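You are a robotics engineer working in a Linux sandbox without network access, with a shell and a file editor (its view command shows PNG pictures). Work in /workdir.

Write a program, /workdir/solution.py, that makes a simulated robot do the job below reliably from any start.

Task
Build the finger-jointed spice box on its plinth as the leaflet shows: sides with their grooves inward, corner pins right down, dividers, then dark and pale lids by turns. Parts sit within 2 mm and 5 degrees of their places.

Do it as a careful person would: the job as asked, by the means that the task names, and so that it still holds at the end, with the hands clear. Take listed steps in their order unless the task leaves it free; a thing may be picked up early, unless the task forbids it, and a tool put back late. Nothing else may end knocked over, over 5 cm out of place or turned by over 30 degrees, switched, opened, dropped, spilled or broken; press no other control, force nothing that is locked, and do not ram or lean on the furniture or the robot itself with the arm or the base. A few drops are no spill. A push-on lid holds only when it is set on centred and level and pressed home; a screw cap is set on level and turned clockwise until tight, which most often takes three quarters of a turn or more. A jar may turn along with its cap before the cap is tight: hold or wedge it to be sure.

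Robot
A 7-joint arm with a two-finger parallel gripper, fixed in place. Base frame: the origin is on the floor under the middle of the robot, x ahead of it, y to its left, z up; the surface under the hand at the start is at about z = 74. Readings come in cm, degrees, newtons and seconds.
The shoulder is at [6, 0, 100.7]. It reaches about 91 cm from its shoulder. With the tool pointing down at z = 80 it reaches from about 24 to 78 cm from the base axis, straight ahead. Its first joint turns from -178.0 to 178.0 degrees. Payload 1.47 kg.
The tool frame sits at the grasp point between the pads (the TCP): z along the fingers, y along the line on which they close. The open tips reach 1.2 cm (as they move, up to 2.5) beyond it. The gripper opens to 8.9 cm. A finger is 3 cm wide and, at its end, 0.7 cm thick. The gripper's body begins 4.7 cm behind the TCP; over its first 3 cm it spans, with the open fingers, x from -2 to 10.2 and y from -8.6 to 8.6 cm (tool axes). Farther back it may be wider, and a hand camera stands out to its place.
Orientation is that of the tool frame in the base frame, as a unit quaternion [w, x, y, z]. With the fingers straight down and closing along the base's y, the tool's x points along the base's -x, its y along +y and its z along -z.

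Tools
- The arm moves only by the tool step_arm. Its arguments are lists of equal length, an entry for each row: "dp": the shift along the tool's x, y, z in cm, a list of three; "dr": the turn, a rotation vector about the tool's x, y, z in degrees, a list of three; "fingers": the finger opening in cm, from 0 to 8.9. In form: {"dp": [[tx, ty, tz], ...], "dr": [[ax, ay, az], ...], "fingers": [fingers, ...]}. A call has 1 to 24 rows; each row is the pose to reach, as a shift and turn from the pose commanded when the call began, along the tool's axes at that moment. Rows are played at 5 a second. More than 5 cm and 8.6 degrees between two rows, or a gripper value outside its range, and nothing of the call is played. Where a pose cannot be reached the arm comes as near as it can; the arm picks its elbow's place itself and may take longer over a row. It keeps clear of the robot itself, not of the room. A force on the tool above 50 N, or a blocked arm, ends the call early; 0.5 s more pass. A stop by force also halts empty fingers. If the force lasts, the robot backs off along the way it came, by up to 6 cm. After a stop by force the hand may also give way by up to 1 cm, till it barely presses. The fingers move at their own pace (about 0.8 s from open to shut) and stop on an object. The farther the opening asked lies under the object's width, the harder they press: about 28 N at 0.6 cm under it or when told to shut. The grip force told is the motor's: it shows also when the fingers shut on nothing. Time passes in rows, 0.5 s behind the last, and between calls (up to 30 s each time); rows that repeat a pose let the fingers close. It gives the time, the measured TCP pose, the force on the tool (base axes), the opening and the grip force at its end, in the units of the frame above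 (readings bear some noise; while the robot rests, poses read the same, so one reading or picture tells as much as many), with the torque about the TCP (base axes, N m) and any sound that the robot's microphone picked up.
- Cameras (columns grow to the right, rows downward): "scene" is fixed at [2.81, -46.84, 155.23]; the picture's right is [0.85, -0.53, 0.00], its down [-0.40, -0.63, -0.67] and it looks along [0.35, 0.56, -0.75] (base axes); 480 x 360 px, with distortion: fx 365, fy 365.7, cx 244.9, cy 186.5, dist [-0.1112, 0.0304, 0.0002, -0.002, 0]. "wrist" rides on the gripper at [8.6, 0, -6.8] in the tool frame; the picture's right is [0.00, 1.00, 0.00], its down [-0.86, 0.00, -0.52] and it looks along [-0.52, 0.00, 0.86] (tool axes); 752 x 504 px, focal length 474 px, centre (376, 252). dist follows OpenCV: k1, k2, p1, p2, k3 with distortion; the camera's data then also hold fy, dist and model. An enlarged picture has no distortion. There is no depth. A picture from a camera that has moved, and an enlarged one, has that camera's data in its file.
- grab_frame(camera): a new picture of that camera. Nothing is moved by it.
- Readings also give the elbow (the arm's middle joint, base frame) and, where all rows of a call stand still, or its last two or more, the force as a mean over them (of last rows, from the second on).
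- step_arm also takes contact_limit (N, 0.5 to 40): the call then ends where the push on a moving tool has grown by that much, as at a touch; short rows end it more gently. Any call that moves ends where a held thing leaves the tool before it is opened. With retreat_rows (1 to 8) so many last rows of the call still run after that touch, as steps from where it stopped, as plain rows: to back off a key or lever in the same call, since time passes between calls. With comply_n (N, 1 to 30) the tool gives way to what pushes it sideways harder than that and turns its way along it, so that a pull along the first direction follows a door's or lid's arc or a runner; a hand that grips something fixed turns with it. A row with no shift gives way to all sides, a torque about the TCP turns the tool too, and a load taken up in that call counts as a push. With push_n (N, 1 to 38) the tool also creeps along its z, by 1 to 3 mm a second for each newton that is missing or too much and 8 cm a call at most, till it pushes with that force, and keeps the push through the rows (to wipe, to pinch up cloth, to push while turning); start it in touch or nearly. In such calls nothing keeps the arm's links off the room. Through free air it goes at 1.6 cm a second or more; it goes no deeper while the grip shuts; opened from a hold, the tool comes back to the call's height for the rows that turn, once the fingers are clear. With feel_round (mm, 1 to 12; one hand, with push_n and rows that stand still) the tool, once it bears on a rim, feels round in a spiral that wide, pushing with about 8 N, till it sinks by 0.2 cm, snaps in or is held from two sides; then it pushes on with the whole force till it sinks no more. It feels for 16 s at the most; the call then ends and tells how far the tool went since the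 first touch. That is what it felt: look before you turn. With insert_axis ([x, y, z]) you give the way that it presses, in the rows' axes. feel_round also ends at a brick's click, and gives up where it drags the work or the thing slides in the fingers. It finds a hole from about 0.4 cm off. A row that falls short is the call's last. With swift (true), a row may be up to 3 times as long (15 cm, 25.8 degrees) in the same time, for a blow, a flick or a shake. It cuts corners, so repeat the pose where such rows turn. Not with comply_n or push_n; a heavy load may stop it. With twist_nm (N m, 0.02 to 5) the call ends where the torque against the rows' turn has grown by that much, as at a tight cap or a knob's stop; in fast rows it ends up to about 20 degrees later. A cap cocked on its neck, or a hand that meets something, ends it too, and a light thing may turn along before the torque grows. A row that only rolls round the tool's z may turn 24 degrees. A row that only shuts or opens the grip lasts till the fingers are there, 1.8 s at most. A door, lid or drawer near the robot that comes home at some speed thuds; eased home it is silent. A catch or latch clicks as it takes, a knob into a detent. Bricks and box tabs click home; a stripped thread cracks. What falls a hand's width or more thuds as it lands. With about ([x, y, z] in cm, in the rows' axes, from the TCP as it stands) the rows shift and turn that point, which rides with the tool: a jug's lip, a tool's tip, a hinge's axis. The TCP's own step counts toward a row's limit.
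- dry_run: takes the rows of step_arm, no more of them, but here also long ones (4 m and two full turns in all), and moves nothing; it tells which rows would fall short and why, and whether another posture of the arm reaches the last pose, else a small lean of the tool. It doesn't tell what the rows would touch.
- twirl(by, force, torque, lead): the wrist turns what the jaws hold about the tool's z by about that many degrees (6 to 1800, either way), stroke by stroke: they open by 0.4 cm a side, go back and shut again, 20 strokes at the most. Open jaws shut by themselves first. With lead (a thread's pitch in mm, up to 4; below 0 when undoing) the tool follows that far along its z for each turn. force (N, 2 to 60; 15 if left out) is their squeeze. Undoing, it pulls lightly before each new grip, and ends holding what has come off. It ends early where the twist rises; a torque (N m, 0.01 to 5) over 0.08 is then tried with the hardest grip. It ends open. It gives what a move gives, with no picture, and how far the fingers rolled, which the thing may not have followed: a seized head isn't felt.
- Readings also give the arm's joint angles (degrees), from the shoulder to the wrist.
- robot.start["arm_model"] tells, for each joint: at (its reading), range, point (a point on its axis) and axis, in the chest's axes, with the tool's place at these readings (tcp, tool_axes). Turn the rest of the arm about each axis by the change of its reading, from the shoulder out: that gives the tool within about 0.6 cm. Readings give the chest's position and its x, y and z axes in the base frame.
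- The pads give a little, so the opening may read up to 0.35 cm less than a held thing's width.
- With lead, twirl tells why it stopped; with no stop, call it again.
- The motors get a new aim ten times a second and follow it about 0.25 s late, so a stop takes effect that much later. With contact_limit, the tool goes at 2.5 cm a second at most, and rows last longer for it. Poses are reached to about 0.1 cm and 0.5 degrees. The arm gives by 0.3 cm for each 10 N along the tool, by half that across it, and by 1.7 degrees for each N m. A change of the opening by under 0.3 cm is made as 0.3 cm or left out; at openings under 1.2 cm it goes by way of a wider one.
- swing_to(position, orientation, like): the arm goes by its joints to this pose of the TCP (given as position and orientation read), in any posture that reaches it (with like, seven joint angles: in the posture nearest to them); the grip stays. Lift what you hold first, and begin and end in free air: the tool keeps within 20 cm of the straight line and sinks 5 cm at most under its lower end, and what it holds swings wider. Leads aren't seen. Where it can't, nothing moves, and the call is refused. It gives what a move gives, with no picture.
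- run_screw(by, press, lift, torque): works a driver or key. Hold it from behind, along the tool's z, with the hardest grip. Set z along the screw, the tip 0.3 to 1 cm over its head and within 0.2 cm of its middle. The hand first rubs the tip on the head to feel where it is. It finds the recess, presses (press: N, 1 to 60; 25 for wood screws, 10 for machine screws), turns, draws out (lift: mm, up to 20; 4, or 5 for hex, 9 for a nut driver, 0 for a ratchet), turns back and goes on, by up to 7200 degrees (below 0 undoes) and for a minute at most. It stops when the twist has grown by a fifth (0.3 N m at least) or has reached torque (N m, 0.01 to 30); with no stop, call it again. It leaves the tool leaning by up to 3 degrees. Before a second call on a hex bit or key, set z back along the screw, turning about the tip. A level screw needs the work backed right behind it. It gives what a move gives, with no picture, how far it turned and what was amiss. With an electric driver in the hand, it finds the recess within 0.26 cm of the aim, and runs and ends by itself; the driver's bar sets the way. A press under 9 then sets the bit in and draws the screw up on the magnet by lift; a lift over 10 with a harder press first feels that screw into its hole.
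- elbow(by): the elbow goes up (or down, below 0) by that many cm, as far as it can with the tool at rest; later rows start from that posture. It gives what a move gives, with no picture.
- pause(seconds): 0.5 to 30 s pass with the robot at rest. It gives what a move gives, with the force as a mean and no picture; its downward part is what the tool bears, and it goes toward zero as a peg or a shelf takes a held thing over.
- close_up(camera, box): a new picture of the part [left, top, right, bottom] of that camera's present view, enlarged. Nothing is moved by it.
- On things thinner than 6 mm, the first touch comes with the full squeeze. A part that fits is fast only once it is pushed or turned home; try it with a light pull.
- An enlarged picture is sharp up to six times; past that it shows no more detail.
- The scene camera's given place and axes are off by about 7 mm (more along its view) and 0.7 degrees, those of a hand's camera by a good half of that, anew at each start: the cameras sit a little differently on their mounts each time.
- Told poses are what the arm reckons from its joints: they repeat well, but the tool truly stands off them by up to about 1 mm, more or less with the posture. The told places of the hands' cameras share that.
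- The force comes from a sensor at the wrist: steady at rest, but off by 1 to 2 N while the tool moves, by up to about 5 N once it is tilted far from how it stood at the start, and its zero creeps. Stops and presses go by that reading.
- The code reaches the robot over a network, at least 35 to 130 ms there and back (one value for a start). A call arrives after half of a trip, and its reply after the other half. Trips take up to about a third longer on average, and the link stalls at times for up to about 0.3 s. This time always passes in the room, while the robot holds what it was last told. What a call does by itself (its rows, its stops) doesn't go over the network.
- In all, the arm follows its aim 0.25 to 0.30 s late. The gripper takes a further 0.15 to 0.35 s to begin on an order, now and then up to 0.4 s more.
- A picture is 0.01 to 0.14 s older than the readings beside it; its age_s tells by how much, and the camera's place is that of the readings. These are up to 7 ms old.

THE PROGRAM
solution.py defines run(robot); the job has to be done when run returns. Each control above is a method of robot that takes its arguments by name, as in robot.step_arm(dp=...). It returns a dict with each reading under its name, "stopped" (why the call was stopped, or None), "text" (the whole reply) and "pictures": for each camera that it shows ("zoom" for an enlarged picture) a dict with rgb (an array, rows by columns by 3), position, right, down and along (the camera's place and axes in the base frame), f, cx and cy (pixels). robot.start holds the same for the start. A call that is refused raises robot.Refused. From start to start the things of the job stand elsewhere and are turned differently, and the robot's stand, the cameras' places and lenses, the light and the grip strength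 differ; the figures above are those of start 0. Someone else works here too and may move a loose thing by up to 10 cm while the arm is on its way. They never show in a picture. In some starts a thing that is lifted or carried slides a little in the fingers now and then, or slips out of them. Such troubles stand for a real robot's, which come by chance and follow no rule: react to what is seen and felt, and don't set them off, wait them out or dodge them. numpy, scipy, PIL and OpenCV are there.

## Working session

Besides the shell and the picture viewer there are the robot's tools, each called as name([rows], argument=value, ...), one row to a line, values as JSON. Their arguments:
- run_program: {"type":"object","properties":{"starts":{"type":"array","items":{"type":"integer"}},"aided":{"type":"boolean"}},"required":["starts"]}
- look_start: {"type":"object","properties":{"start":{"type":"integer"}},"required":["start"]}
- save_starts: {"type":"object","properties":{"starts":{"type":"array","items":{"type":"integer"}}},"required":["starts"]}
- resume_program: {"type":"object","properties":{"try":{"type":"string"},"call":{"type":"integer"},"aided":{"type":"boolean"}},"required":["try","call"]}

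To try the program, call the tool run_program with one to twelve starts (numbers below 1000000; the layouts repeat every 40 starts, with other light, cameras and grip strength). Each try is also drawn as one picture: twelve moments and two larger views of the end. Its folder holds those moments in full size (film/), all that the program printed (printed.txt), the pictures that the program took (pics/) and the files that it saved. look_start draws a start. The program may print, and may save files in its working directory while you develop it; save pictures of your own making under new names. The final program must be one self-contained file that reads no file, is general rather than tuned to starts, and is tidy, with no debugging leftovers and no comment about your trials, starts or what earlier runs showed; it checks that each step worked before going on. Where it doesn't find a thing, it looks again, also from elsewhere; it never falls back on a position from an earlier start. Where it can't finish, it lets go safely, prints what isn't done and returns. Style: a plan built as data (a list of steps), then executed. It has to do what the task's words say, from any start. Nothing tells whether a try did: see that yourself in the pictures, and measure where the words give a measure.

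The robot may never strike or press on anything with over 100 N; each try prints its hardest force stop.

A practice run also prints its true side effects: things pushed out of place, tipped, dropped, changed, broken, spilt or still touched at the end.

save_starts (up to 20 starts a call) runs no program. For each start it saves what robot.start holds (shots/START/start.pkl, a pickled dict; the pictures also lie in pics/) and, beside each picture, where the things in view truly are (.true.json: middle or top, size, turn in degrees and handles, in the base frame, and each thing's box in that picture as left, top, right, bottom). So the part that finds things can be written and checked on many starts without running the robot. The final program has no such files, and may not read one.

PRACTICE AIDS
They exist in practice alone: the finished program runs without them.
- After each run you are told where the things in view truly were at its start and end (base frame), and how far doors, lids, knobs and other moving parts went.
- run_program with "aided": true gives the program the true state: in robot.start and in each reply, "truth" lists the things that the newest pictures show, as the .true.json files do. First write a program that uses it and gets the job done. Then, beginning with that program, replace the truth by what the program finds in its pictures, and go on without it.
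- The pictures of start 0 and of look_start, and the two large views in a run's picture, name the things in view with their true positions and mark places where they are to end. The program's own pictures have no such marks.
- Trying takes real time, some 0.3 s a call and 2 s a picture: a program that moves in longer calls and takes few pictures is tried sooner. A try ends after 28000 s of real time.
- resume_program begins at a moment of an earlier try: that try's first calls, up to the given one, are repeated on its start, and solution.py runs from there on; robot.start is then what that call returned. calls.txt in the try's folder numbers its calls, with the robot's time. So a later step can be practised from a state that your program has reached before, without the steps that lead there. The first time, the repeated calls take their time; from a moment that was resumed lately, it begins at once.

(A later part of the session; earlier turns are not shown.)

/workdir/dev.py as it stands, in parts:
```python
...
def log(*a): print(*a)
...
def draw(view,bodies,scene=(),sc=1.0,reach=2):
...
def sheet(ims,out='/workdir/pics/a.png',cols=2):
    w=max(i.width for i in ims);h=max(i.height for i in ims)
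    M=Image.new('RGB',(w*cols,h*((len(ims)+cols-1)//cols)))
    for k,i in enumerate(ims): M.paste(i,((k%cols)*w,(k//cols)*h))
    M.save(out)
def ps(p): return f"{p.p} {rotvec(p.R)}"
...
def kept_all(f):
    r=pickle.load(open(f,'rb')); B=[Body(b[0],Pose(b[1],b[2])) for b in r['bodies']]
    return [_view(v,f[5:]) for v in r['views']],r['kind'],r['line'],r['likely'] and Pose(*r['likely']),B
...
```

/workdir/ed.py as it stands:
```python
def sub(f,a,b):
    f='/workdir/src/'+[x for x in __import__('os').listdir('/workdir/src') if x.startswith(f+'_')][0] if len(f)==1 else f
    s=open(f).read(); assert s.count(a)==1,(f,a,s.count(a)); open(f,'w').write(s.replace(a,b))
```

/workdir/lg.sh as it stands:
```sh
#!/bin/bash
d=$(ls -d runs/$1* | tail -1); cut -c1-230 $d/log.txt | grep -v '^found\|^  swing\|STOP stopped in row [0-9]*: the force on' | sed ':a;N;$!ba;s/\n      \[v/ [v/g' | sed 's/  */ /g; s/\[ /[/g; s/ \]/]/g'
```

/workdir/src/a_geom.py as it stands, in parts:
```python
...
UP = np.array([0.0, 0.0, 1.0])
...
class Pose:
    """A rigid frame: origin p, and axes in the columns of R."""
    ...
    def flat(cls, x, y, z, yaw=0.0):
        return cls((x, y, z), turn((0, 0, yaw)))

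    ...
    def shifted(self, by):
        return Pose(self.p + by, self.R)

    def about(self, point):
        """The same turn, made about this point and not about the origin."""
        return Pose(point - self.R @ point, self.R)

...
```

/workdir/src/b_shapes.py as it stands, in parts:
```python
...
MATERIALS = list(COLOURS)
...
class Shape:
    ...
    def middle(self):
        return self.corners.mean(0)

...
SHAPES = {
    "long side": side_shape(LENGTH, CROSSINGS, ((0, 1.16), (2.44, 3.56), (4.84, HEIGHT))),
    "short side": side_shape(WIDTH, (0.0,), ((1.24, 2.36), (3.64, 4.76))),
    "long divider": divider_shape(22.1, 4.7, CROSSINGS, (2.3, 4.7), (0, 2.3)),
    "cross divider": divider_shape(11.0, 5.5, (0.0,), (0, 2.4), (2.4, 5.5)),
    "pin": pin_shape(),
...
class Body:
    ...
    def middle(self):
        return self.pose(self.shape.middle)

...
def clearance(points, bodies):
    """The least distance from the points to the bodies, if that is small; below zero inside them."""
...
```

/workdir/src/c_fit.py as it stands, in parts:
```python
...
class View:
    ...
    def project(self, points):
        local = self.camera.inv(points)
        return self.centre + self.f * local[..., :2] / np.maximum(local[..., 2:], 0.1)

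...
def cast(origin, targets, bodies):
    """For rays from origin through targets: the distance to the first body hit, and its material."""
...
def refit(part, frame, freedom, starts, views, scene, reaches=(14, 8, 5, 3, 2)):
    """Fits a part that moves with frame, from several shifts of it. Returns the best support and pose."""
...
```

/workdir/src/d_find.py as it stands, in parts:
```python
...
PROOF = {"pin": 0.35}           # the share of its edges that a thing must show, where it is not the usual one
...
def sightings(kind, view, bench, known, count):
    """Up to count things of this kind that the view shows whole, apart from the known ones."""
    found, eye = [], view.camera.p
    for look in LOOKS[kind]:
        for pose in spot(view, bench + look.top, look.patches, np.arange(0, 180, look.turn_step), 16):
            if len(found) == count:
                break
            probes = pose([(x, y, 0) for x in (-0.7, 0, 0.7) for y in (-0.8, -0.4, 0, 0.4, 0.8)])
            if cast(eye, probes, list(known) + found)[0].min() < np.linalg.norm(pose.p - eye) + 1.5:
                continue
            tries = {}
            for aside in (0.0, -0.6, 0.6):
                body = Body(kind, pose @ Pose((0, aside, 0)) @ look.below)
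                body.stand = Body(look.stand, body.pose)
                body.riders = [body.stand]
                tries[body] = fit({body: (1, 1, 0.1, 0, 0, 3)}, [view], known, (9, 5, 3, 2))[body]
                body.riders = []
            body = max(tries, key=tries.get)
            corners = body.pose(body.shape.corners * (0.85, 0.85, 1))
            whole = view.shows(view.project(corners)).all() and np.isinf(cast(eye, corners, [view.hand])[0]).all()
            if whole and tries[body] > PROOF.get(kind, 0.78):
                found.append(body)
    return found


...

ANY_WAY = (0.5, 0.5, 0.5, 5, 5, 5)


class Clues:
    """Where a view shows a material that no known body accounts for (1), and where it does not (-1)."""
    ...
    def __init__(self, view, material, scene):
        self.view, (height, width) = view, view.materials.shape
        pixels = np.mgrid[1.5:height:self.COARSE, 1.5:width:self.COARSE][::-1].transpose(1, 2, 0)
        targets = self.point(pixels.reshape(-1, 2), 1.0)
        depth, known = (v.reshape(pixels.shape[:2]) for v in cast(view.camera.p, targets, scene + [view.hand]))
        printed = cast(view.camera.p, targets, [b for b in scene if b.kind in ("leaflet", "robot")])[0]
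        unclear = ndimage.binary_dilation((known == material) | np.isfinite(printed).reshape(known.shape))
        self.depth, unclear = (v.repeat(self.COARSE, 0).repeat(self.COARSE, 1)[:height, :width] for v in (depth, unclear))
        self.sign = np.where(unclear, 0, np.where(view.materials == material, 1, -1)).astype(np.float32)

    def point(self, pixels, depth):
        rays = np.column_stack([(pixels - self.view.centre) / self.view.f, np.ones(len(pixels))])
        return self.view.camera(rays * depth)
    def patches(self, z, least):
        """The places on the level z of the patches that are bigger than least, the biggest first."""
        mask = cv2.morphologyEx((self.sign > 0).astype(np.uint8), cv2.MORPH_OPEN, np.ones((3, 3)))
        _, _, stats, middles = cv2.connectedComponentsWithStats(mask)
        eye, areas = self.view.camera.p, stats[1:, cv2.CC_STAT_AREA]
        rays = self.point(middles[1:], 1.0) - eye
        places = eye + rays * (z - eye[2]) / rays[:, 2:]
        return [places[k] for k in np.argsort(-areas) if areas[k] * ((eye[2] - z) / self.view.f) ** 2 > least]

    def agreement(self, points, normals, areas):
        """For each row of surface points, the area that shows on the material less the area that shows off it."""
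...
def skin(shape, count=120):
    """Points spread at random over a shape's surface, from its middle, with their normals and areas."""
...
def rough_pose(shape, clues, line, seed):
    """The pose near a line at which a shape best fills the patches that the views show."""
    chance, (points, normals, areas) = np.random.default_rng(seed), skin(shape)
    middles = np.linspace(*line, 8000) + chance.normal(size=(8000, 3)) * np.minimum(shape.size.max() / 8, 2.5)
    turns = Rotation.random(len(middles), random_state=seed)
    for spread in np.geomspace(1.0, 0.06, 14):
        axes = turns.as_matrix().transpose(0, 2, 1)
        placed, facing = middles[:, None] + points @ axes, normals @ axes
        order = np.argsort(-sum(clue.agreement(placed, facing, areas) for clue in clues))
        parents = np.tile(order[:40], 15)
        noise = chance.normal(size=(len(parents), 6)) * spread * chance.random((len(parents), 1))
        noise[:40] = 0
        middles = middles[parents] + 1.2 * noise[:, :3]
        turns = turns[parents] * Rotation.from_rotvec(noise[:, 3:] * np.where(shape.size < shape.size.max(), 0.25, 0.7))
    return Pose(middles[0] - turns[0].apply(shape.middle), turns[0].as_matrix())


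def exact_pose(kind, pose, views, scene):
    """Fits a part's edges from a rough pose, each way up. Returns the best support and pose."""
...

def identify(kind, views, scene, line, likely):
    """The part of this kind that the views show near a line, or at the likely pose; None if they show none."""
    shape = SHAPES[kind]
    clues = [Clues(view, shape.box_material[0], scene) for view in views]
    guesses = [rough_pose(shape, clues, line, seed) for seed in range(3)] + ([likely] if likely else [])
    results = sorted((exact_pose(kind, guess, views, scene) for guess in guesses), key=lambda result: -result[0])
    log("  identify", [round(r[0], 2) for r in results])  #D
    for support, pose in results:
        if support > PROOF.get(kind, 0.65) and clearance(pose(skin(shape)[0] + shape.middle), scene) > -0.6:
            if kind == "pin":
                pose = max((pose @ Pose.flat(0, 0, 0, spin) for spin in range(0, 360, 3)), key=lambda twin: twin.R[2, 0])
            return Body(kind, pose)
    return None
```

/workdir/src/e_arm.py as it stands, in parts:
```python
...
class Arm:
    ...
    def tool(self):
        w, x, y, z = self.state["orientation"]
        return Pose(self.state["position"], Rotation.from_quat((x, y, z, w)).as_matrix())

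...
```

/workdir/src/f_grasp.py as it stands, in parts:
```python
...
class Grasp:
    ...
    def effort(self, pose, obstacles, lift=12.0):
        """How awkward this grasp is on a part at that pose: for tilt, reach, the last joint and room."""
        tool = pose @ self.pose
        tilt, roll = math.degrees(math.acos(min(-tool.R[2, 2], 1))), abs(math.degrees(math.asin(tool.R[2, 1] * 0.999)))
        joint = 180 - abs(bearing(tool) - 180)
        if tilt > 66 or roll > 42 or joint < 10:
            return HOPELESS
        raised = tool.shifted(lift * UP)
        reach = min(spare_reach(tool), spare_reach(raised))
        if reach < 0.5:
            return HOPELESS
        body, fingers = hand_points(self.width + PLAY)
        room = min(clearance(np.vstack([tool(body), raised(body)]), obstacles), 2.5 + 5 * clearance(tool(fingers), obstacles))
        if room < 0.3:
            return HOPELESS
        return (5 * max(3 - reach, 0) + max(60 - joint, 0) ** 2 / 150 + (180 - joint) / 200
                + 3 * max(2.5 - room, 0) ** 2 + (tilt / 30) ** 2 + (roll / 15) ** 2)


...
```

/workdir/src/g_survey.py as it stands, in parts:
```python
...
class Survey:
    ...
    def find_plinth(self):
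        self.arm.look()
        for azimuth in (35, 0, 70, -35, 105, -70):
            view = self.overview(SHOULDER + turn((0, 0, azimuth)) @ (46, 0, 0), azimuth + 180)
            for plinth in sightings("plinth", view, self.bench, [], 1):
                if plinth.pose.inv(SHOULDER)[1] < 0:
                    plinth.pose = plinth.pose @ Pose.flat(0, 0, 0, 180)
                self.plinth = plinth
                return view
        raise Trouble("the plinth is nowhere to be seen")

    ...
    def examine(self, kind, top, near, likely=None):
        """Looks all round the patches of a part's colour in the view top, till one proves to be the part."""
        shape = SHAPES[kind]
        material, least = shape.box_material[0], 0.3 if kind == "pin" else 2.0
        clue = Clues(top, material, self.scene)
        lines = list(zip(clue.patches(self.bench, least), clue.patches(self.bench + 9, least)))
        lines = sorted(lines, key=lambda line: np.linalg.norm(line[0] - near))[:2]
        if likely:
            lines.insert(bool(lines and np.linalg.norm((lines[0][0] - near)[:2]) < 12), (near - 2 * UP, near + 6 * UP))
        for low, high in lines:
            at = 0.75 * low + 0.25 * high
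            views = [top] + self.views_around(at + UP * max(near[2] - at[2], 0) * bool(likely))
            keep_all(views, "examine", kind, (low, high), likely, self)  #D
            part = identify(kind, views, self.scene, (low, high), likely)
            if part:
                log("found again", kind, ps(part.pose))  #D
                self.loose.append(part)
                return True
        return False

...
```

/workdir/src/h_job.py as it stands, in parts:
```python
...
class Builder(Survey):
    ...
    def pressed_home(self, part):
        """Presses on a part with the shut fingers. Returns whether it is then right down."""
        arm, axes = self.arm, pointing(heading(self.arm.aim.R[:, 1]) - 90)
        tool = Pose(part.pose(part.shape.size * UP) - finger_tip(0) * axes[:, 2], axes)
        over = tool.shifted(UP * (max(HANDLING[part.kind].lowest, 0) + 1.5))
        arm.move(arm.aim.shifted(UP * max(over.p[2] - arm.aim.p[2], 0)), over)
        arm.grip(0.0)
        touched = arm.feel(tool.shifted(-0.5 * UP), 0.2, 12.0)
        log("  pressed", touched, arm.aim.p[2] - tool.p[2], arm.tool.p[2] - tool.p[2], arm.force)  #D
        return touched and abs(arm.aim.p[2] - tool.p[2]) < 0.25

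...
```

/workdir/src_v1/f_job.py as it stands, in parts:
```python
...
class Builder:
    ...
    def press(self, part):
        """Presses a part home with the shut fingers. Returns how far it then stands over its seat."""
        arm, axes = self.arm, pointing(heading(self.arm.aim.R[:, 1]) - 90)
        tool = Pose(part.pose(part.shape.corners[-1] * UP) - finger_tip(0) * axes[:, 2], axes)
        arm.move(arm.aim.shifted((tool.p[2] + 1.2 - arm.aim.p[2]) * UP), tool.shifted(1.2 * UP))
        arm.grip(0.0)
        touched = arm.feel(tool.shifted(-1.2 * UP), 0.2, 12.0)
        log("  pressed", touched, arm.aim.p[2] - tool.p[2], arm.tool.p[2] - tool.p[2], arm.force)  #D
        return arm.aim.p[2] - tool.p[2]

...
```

View /workdir/pics/a.png

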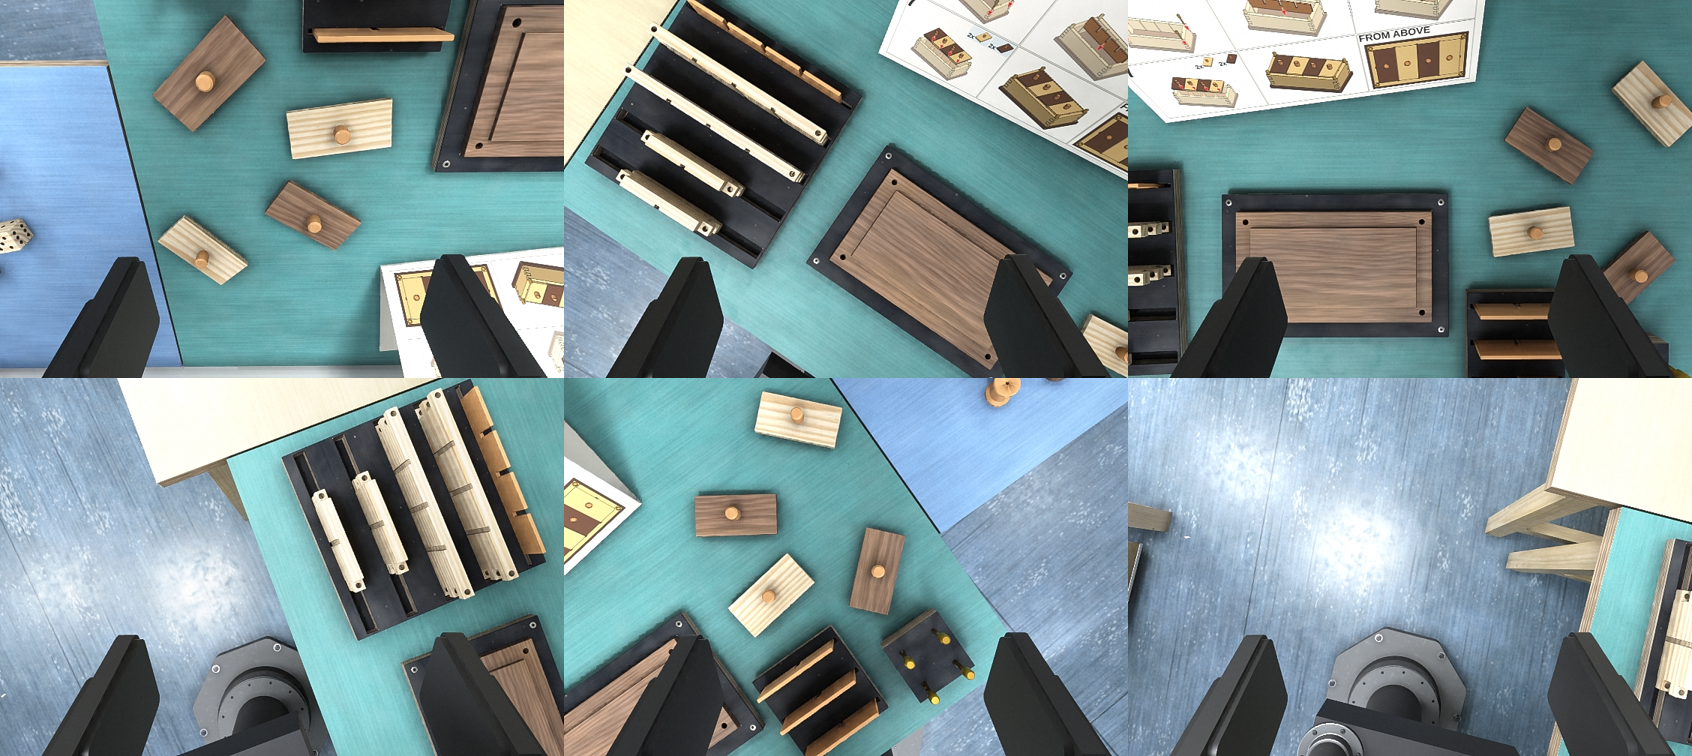

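```bash
cd /workdir && ./lg.sh 016_start4 | sed -n '/== right short/,$p' | grep -v "firm, slid\| sight\| hold\|lined up" | head -120
```

```text
== right short side 221.2
 (state 3)
choice 0.2 True [31.3 49.8 74.38] [-0. -0. 99.4] grasp [0. 0. 6.15] [180. -0. 0.] 1.4 goal [-11.45 0. 0.] [0. -0. -90.]
 gripped 1.39 27.9 [0. -0.1 0.4] [v028]
 STOP stopped in row 4: the held thing left th [-0.2 -0.4 0.3] 0.0
TROUBLE stopped in row 4: the held thing left the tool; the commanded pose is now the measured one
DROPPED short side [31.25 49.64 89.89] in box frame [29.28 15.62 13.74]
== right short side 239.8
 (state 4)
 examine short side [31.32 49.86 73.95] [v029]
 identify [np.float64(0.97), np.float64(0.49), np.float64(0.49), np.float64(0.3)]
 examine short side [31.25 49.62 75.37] [v030]
 identify [np.float64(0.98), np.float64(0.98), np.float64(0.52), np.float64(0.28)]
 examine short side [18.68 51.46 73.95] [v031]
 identify [np.float64(0.98), np.float64(0.21), np.float64(0.2), np.float64(0.19)]
 examine short side [32.1 48.97 73.95] [v032]
 identify [np.float64(0.95), np.float64(0.39), np.float64(0.38), np.float64(0.35)]
 examine short side [31.25 49.62 75.37] [v033]
 identify [np.float64(0.96), np.float64(0.4), np.float64(0.37), np.float64(0.34)]
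 examine short side [12.12 58.38 73.95] [v034]
 identify [np.float64(0.95), np.float64(0.14), np.float64(0.14), np.float64(0.12)]
 examine short side [32.08 50.83 73.95] [v035]
 identify [np.float64(0.96), np.float64(0.44), np.float64(0.43), np.float64(0.31)]
 examine short side [31.25 49.62 75.37] [v036]
 identify [np.float64(0.96), np.float64(0.37), np.float64(0.34), np.float64(0.29)]
 examine short side [22.19 61.42 73.95] [v037]
 identify [np.float64(0.94), np.float64(0.11), np.float64(0.08), np.float64(0.07)] [v038]
choice 0.2 True [31.27 49.86 74.34] [-0. 0. 99.3] grasp [0. 0. 6.15] [180. -0. 0.] 1.4 goal [-11.45 0. 0.] [0. -0. -90.]
 gripped 1.39 27.8 [-0.4 -0.1 0.7] [v041]
 ledge True 0.028 [-0.2 -0.3 0.5] aim-tool [-0.01 0.02 -0.01]
 slid False [-0.2 -0.3 -0.1] [0.05 0.05 0.09] [v045]
 long side 0.97 [0.05 -0.07] 0.221
 long side 1.0 [0.01 0.12] 0.116
 short side 0.98 [0.03 0.07] 0.12
 short side 0.97 [-0.08 -0.] 0.275
== corner pin 1 588.5
 (state 5)
choice 0.1 True [35.46 -19.08 74.54] [-0. 0. 150.] grasp [0. 0. 9.75] [0. 180. 0.] 1.1 goal [11.45 5.9 -0.9] [-0. -0. 120.]
 gripped 1.09 27.8 [-0.3 0. 0.5] [v048]
 lowered (0, 0, 0) True 0.17 [-0.5 -0.8 0.9] [0.05, -0.03, 0.03] aim-tool [-0.06 -0.01 -0.01]
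 pressed False -0.5 -0.044 [-1.6 -2.4 10.2]
TROUBLE the pin is not right down
== corner pin 1 639.9
 (state 6)
 examine pin [40.86 31.84 73.95] [v051]
 identify [np.float64(0.84), np.float64(0.83), np.float64(0.83), np.float64(0.82)]
choice 0.2 True [40.89 31.63 75.31] [-0.6 -1.4 -108.4] grasp [0. 0. 9.75] [0. 180. 0.] 1.1 goal [11.45 5.9 -0.9] [-0. -0. 150.]
 gripped 1.09 27.9 [-0.7 -0.4 0.4] [v054]
 lowered (0, 0, 0) True 0.059 [-0.8 -0.5 1.] [0.06, -0.05, 0.03] aim-tool [0.01 -0.03 -0.01]
 pressed False -0.5 0.013 [-1.6 -2.3 9.5]
TROUBLE the pin is not right down
== corner pin 1 720.1
 (state 7)
 examine pin [40.92 31.77 73.95] [v057]
 identify [np.float64(0.89), np.float64(0.88), np.float64(0.88), np.float64(0.88)]
choice 0.4 True [40.93 31.51 75.3] [0.2 -3.4 -171.6] grasp [0. 0. 9.75] [0. 180. 0.] 1.1 goal [11.45 5.9 -0.9] [0. 0. 90.]
 gripped 1.12 28.3 [-0.2 -1. 0.8] [v060]
 lowered (0, 0, 0) True 0.011 [0. -0.6 1.] [0.13, -0.07, 0.03] aim-tool [-0.06 -0.05 -0.02]
 pressed False -0.5 -0.023 [-1.6 -2.7 10.1]
TROUBLE the pin is not right down
== corner pin 1 797.7
 (state 8)
 examine pin [40.88 31.68 73.95] [v063]
 identify [np.float64(0.85), np.float64(0.85), np.float64(0.84), np.float64(0.81)]
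choice 0.5 True [40.71 31.33 75.3] [-3.3 -1. -84.3] grasp [0. 0. 9.75] [0. 180. 0.] 1.1 goal [11.45 5.9 -0.9] [-0. 0. 180.]
 gripped 1.09 28.5 [-0.3 -0.8 1.] [v066]
 lowered (0, 0, 0) True 6.894 [-0.6 -0.3 1.2] [0.13, -0.05, 0.03] aim-tool [-0.1 -0.05 -0.01]
 lowered (0, 0, 0) True 6.891 [-0.7 -0.5 1.7] [0.12, -0.11, 0.03] aim-tool [-0.01 -0.06 -0.04]
 lowered (0, 0.1, 0) True 6.812 [-0.8 -0.4 0.6] [0.08, -0.09, 0.03] aim-tool [-0.02 -0.02 -0.]
 lowered (0, -0.1, 0) True -0.002 [-1.3 -1. 1.4] [0.12, -0.08, 0.03] aim-tool [-0.04 -0.04 -0.03]
 pressed False -0.5 -0.038 [-1.6 -3. 10.1]
TROUBLE the pin is not right down
== corner pin 1 903.4
 (state 9)
 examine pin [40.86 31.89 73.95] [v072]
 identify [np.float64(0.86), np.float64(0.86), np.float64(0.86), np.float64(0.85)]
choice 0.4 True [40.61 31.64 75.34] [-2.6 -1. -137.1] grasp [0. 0. 9.75] [0. 180. 0.] 1.1 goal [11.45 5.9 -0.9] [0. 0. 60.]
 gripped 1.09 27.9 [-0.7 -0.8 0.7] [v075]
 lowered (0, 0, 0) True -0.0 [-1. -0.9 1.3] [0.05, -0.06, 0.04] aim-tool [-0.06 0.03 -0.01]
 pressed False -0.5 -0.021 [-1.8 -2.3 9.7]
TROUBLE the pin is not right down
== corner pin 1 983.7
 (state 10)
 examine pin [40.87 31.79 73.95] [v078]
 identify [np.float64(0.82), np.float64(0.82), np.float64(0.8), np.float64(0.77)]
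choice 0.8 True [40.52 31.28 75.32] [-4.8 0.3 -63.8] grasp [0. 0. 9.75] [0. 180. 0.] 1.1 goal [11.45 5.9 -0.9] [-0. 0. -150.]
 gripped 1.12 28.2 [0.4 0.7 1.2] [v081]
 lowered (0, 0, 0) True 7.012 [-0.4 -0.1 1.7] [0.06, -0.09, 0.04] aim-tool [-0.11 -0.12 -0.03]
 lowered (0, 0, 0) True 6.996 [-1. 0. 1.3] [0.03, -0.08, 0.04] aim-tool [-0.14 -0.11 -0.01]
 lowered (0, 0.1, 0) True 6.979 [-1. -0.1 1.] [0.04, -0.08, 0.03] aim-tool [-0.12 -0.06 -0.01]
 lowered (0, -0.1, 0) True 0.063 [-0.9 -0.6 1.6] [0.05, -0.08, 0.04] aim-tool [-0.07 -0.03 -0.03]
 pressed False -0.5 0.036 [-2. -2.2 9.9]
TROUBLE the pin is not right down
== corner pin 1 1090.1
 (state 11)
 examine pin [40.83 31.66 73.95] [v087]
 identify [np.float64(0.86), np.float64(0.86), np.float64(0.86), np.float64(0.86)]
choice 1.0 True [40.77 31.45 75.29] [-0.2 2.3 130.2] grasp [0. 0. 9.75] [0. 180. 0.] 1.1 goal [11.45 5.9 -0.9] [0. 0. 30.]
 gripped 1.09 27.5 [-0.7 -0.6 1.3] [v090]
 lowered (0, 0, 0) True 7.06 [-0.7 -0.3 1.8] [0.08, -0.11, 0.04] aim-tool [-0.06 -0.11 -0.03]
 lowered (0, 0, 0) True 7.072 [-1. -0.4 1.7] [0.05, -0.13, 0.04] aim-tool [-0.04 -0.06 -0.02]
 lowered (0, 0.1, 0) True 7.069 [-0.9 -0.4 2.] [0.02, -0.09, 0.04] aim-tool [-0.05 -0.11 -0.04]
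 lowered (0, -0.1, 0) True 7.032 [-0.7 -0.5 1.8] [0.03, -0.06, 0.04] aim-tool [-0.06 -0.11 -0.02]
 lowered (0.1, 0, 0) True 7.001 [-1. -0.7 1.9] [0.06, -0.1, 0.04] aim-tool [-0.04 -0.09 -0.02]
 lowered (-0.1, 0, 0) True 6.892 [-0.8 -0.1 1.1] [0.04, -0.09, 0.03] aim-tool [-0.05 -0.06 -0.]
 lowered (0, 0, 0.7) True 0.09 [-1.1 -0.5 2.1] [0.04, -0.08, 0.03] aim-tool [-0.05 -0.02 -0.03]
 pressed False -0.5 -0.054 [-1.9 -2.2 8.6]
TROUBLE the pin is not right down
== corner pin 1 1212.6
 (state 12)
 examine pin [40.75 31.71 73.95] [v099]
 identify [np.float64(0.81), np.float64(0.8), np.float64(0.79), np.float64(0.77)]
choice 1.2 True [40.6 31.35 75.33] [-3.1 0.7 -23.1] grasp [0. 0. 9.75] [0. 180. 0.] 1.1 goal [11.45 5.9 -0.9] [-0. 0. -120.]
 gripped 1.12 28.3 [-0.3 1.3 1.6] [v102]
 lowered (0, 0, 0) True 6.992 [-0.7 -0.6 2.3] [0.04, -0.12, 0.05] aim-tool [-0.11 -0.04 -0.03]
 lowered (0, 0, 0) True 7.01 [-0.6 -0.4 2.1] [0.04, -0.09, 0.04] aim-tool [-0.09 -0.02 -0.03]
 lowered (0, 0.1, 0) True 6.974 [-0.5 -0.6 1.9] [0.04, -0.08, 0.05] aim-tool [-0.04 -0.03 -0.03]
 lowered (0, -0.1, 0) True 6.953 [-0.8 -0.4 1.9] [0.02, -0.11, 0.05] aim-tool [-0.02 -0.05 -0.02]
 lowered (0.1, 0, 0) True 6.908 [-0.5 -0.3 1.7] [0.01, -0.07, 0.05] aim-tool [-0.06 -0.07 -0.02]
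 lowered (-0.1, 0, 0) True 0.903 [-3.9 -0.5 3.2] [0.0, 0.03, 0.05] aim-tool [0.21 -0.05 -0.01]
```

```bash
cd /workdir && cat > t11.py <<'E'
from dev import *
import time
f=glob.glob(f'runs/{sys.argv[1]}*/v{int(sys.argv[2]):03d}_*.pk')[0]
V,kind,line,likely,S=kept_all(f); shape=SHAPES[kind]
t=time.time(); C=[Clues(v,shape.box_material[0],S) for v in V]; print(time.time()-t)
ims=[]
G=[rough_pose(shape,C,line,s) for s in range(3)]; print(time.time()-t)
pts,nr,ar=skin(shape)
def score(p): return [c.agreement((p(pts+shape.middle))[None],(nr@p.R.T)[None],ar)[0].round(1) for c in C]
for g in G+([likely] if likely else []):
    s,p=exact_pose(kind,g,V,S); print(ps(g),score(g),'->',round(s,2),ps(p),score(p))
print(time.time()-t)
for v,c in zip(V,C):
    im=draw(v,[Body(kind,G[0])],S,.6); ims.append(im)
for v,c in zip(V,C):
    ims.append(Image.fromarray(((c.sign+1)*127).astype(np.uint8)).resize(im.size))
sheet(ims,cols=4)
E
python3 t11.py 016_start4 29
```

```text
0.966378927230835
6.187703609466553
[30.766 49.347 74.509] [-37.631  43.875  90.828] [np.float64(24.4), np.float64(16.4), np.float64(22.4), np.float64(13.9)] -> 0.49 [30.647 54.182 78.409] [ 89.526 104.516 -39.818] [np.float64(16.5), np.float64(-1.6), np.float64(18.4), np.float64(-7.3)]
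[31.09  51.504 80.332] [108.077 132.238 -22.147] [np.float64(23.0), np.float64(19.9), np.float64(28.4), np.float64(12.7)] -> 0.49 [31.067 51.402 80.158] [110.772 130.297 -12.975] [np.float64(26.1), np.float64(0.6), np.float64(18.1), np.float64(3.0)]
[30.08  50.411 74.287] [ 19.976  35.446 -87.529] [np.float64(15.8), np.float64(18.9), np.float64(18.8), np.float64(21.2)] -> 0.3 [31.24  47.271 79.14 ] [-112.241  112.008   43.802] [np.float64(4.1), np.float64(12.4), np.float64(-6.7), np.float64(6.7)]
[31.244 49.628 74.366] [ 0.201 -0.06  99.406] [np.float64(13.5), np.float64(-1.4), np.float64(17.6), np.float64(-10.9)] -> 0.97 [31.268 49.849 74.277] [ 0.312  0.189 99.361] [np.float64(20.2), np.float64(-7.7), np.float64(19.1), np.float64(-9.4)]
10.174948930740356
```

View /workdir/pics/a.png

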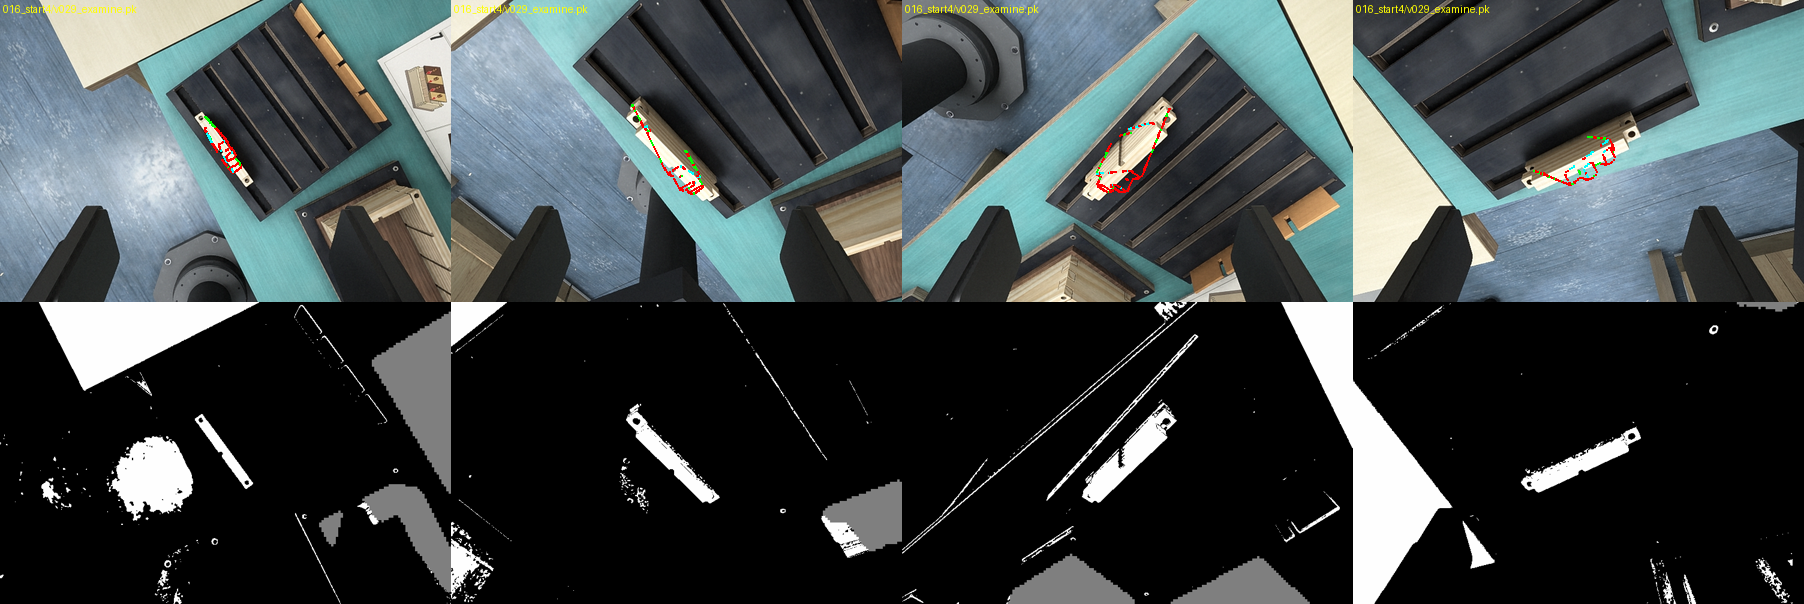

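```bash
cd /workdir && python3 - <<'E'
from ed import sub
sub('d','''        unclear = ndimage.binary_dilation((known == material) | np.isfinite(printed).reshape(known.shape))
        self.depth, unclear = (v.repeat(self.COARSE, 0).repeat(self.COARSE, 1)[:height, :width] for v in (depth, unclear))
        self.sign = np.where(unclear, 0, np.where(view.materials == material, 1, -1)).astype(np.float32)
''','''        unclear = ndimage.binary_dilation((known == material) | np.isfinite(printed).reshape(known.shape))
        wooden = ndimage.binary_dilation(np.isin(known, WARM))
        self.depth, unclear, wooden = (v.repeat(self.COARSE, 0).repeat(self.COARSE, 1)[:height, :width] for v in (depth, unclear, wooden))
        cases = [unclear, view.materials == material, ~np.isin(view.materials, WARM), wooden]
        self.sign = np.select(cases, [0, 1, -1, -0.3], 0.7).astype(np.float32)
''')
sub('d','(self.sign > 0)','(self.sign == 1)')
sub('d','ANY_WAY = (0.5, 0.5, 0.5, 5, 5, 5)\n','''ANY_WAY, LEVEL = (0.5, 0.5, 0.5, 5, 5, 5), (0.5, 0.5, 0.5, 0, 0, 5)
WARM = [MATERIALS.index(material) for material in ("walnut", "pine", "beech", "brass")]
SQUARE = Rotation.create_group("O")         # the attitudes in which a box stands level
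''')
sub('d','''    turns = Rotation.random(len(middles), random_state=seed)
''','''    turns = Rotation.random(len(middles), random_state=seed)
    if seed % 2:
        turns = Rotation.from_rotvec(np.outer(chance.random(len(turns)), np.pi * UP)) * SQUARE[chance.integers(24, size=len(turns))]
''')
s=open('src/d_find.py').read()
s=s[:s.index('def identify')]+'''def identify(kind, views, scene, line, likely):
    """The part of this kind that the views show near a line, or at the likely pose; None if they show none."""
    shape, solids = SHAPES[kind], [body for body in scene if len(body.shape.edges)]
    clues = [Clues(view, shape.box_material[0], scene) for view in views]
    guesses = [rough_pose(shape, clues, line, seed) for seed in range(4)] + ([likely] if likely else [])
    results = [exact_pose(kind, guess, views, scene) for guess in guesses]
    log("  identify", [round(float(r[0]), 2) for r in results])  #D
    results = [result for result in results if clearance(result[1](skin(shape)[0] + shape.middle), solids) > -0.3]
    support, pose = max(results, key=lambda result: result[0], default=(0, None))
    if support < PROOF.get(kind, 0.65):
        return None
    if kind == "pin":
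        pose = max((pose @ Pose.flat(0, 0, 0, spin) for spin in range(0, 360, 3)), key=lambda twin: twin.R[2, 0])
    axis = np.abs(pose.R[2]).argmax()
    upward = pose.R[:, axis] * np.sign(pose.R[2, axis])
    if upward[2] > 0.99:
        level = Body(kind, Pose(R=Rotation.align_vectors(UP, upward)[0].as_matrix()).about(pose(shape.corners).mean(0)) @ pose)
        level_support, level_pose = refit(level, Pose(level.middle), LEVEL, [np.zeros(3)], views, scene, (8, 5, 3, 2))
        log("  level", support, level_support, np.degrees(np.arccos(min(upward[2], 1))))  #D
        if level_support > support - (0.2 if kind == "pin" and axis == 2 else 0.03):
            pose = level_pose
    return Body(kind, pose)
'''
open('src/d_find.py','w').write(s)
sub('d','np.isinf(cast(eye, corners, [view.hand])[0]).all()','(kind == "plinth" or np.isinf(cast(eye, corners, [view.hand])[0]).all())')
sub('f','''        tilt, roll = math.degrees(math.acos(min(-tool.R[2, 2], 1))), abs(math.degrees(math.asin(tool.R[2, 1] * 0.999)))
''','''        tilt, roll = math.degrees(math.acos(-tool.R[2, 2] * 0.9999)), abs(math.degrees(math.asin(tool.R[2, 1] * 0.9999)))
''')
sub('h','tool.shifted(-0.5 * UP), 0.2, 12.0','tool.shifted(-1.2 * UP), 0.2, 12.0')
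sub('g','(46, 0, 0)','(42, 0, 0)')
E
cat > t12.py <<'E'
from dev import *
import time
from multiprocessing import Pool
def one(f):
    import io,contextlib
    V,kind,line,likely,S=kept_all(f); o=io.StringIO(); t=time.time()
    with contextlib.redirect_stdout(o): b=identify(kind,V,S,line,likely if 'nolikely' not in sys.argv else None)
    return f"{f[5:]} {kind} {' '.join(o.getvalue().split())} -> {b and (b.middle.round(2), b.pose.R[2].round(3))} {time.time()-t:.0f}s"
fs=[f for a in sys.argv[1:] if a!='nolikely' for f in sorted(glob.glob(f'runs/{a}_examine.pk'))]
with Pool(2) as p:
    for r in p.imap(one,fs): print(r,flush=True)
E
export OMP_NUM_THREADS=1 OPENBLAS_NUM_THREADS=1; python3 t12.py '016_start4/v029' '016_start4/v030' '016_start4/v032' '016_start4/v035' '016_start4/v051' '016_start4/v078' '016_start4/v1*' '016_start5/*'
```

```text
016_start4/v029_examine.pk short side identify [0.97, 0.43, 0.52, 0.97, 0.97] level 0.9710035346032835 0.9703958450051814 0.37811006735836483 -> (array([31.3 , 49.85, 77.28]), array([ 0., -0.,  1.])) 14s
016_start4/v030_examine.pk short side identify [0.98, 0.43, 0.98, 0.43, 0.98] level 0.9765597664347819 0.9750040994979692 0.30155354745809615 -> (array([31.3 , 49.84, 77.28]), array([0., 0., 1.])) 13s
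016_start4/v032_examine.pk short side identify [0.95, 0.42, 0.92, 0.45, 0.95] level 0.952183670295857 0.9523218289868756 0.18658047784620668 -> (array([31.3 , 49.84, 77.27]), array([0., 0., 1.])) 10s
016_start4/v035_examine.pk short side identify [0.44, 0.46, 0.96, 0.96, 0.96] level 0.9628414406553722 0.962751113120545 0.2194043775155077 -> (array([31.29, 49.84, 77.28]), array([0., 0., 1.])) 14s
016_start4/v051_examine.pk pin identify [0.82, 0.86, 0.82, 0.86, 0.84] -> None 9s
016_start4/v078_examine.pk pin identify [0.81, 0.81, 0.8, 0.78, 0.77] -> None 13s
016_start4/v110_examine.pk pin identify [0.7, 0.74, 0.69, 0.72, 0.37] level 0.7432374696253572 0.6579010612327503 6.996824694802365 -> (array([28.01, 34.01, 74.02]), array([ 0.993,  0.015, -0.121])) 8s
016_start5/v037_examine.pk pin identify [0.94, 0.86, 0.91, 0.92, 0.88] -> None 14s
016_start5/v044_examine.pk pin identify [0.91, 0.9, 0.9, 0.88, 0.87] -> None 11s
016_start5/v050_examine.pk pin identify [0.88, 0.87, 0.87, 0.88, 0.51] -> (array([13.25, 51.  , 75.18]), array([ 0.976, -0.008, -0.217])) 11s
```

```bash
cd /workdir && python3 - <<'E'
from ed import sub
sub('d','''    shape, solids = SHAPES[kind], [body for body in scene if len(body.shape.edges)]
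    clues = [Clues(view, shape.box_material[0], scene) for view in views]
''','''    shape = SHAPES[kind]
    alike = [body for body in scene if body.shape.box_material[0] == shape.box_material[0]]
    clues = [Clues(view, shape.box_material[0], scene) for view in views]
''')
sub('d','shape.middle), solids)','shape.middle), alike)')
E
cat > t13.py <<'E'
from dev import *
ims=[]
for a in sys.argv[2:]:
    f=glob.glob(f'runs/{a}_examine.pk')[0]
    V,kind,line,likely,S=kept_all(f); b=identify(kind,V,S,line,likely); sc=float(sys.argv[1])
    if b: print(ps(b.pose),b.middle)
    for v in V:
        c=(v.project(b.middle if b else line[0])*sc).astype(int)
        ims.append(draw(v,[b] if b else [],S,sc).crop((c[0]-220,c[1]-220,c[0]+220,c[1]+220)))
sheet(ims,cols=4)
E
export OMP_NUM_THREADS=1 OPENBLAS_NUM_THREADS=1; python3 t13.py 2.6 016_start4/v110 016_start5/v050 016_start4/v051
```

```text
  identify [0.7, 0.74, 0.69, 0.72, 0.37]
  level 0.7432374696253572 0.6579010612327503 6.996824694802365
[24.505 31.668 74.534] [-115.267  -35.868 -102.548] [28.015 34.009 74.02 ]
  identify [0.88, 0.87, 0.87, 0.88, 0.51]
[16.223 53.889 76.106] [ 38.927 -97.021  31.816] [13.248 50.999 75.182]
  identify [0.82, 0.86, 0.82, 0.86, 0.84]
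  level 0.8599344204182915 0.7792345854004251 3.770353947975285
[40.881 31.817 75.327] [  -0.      -0.    -174.943] [40.881 31.817 79.577]
```

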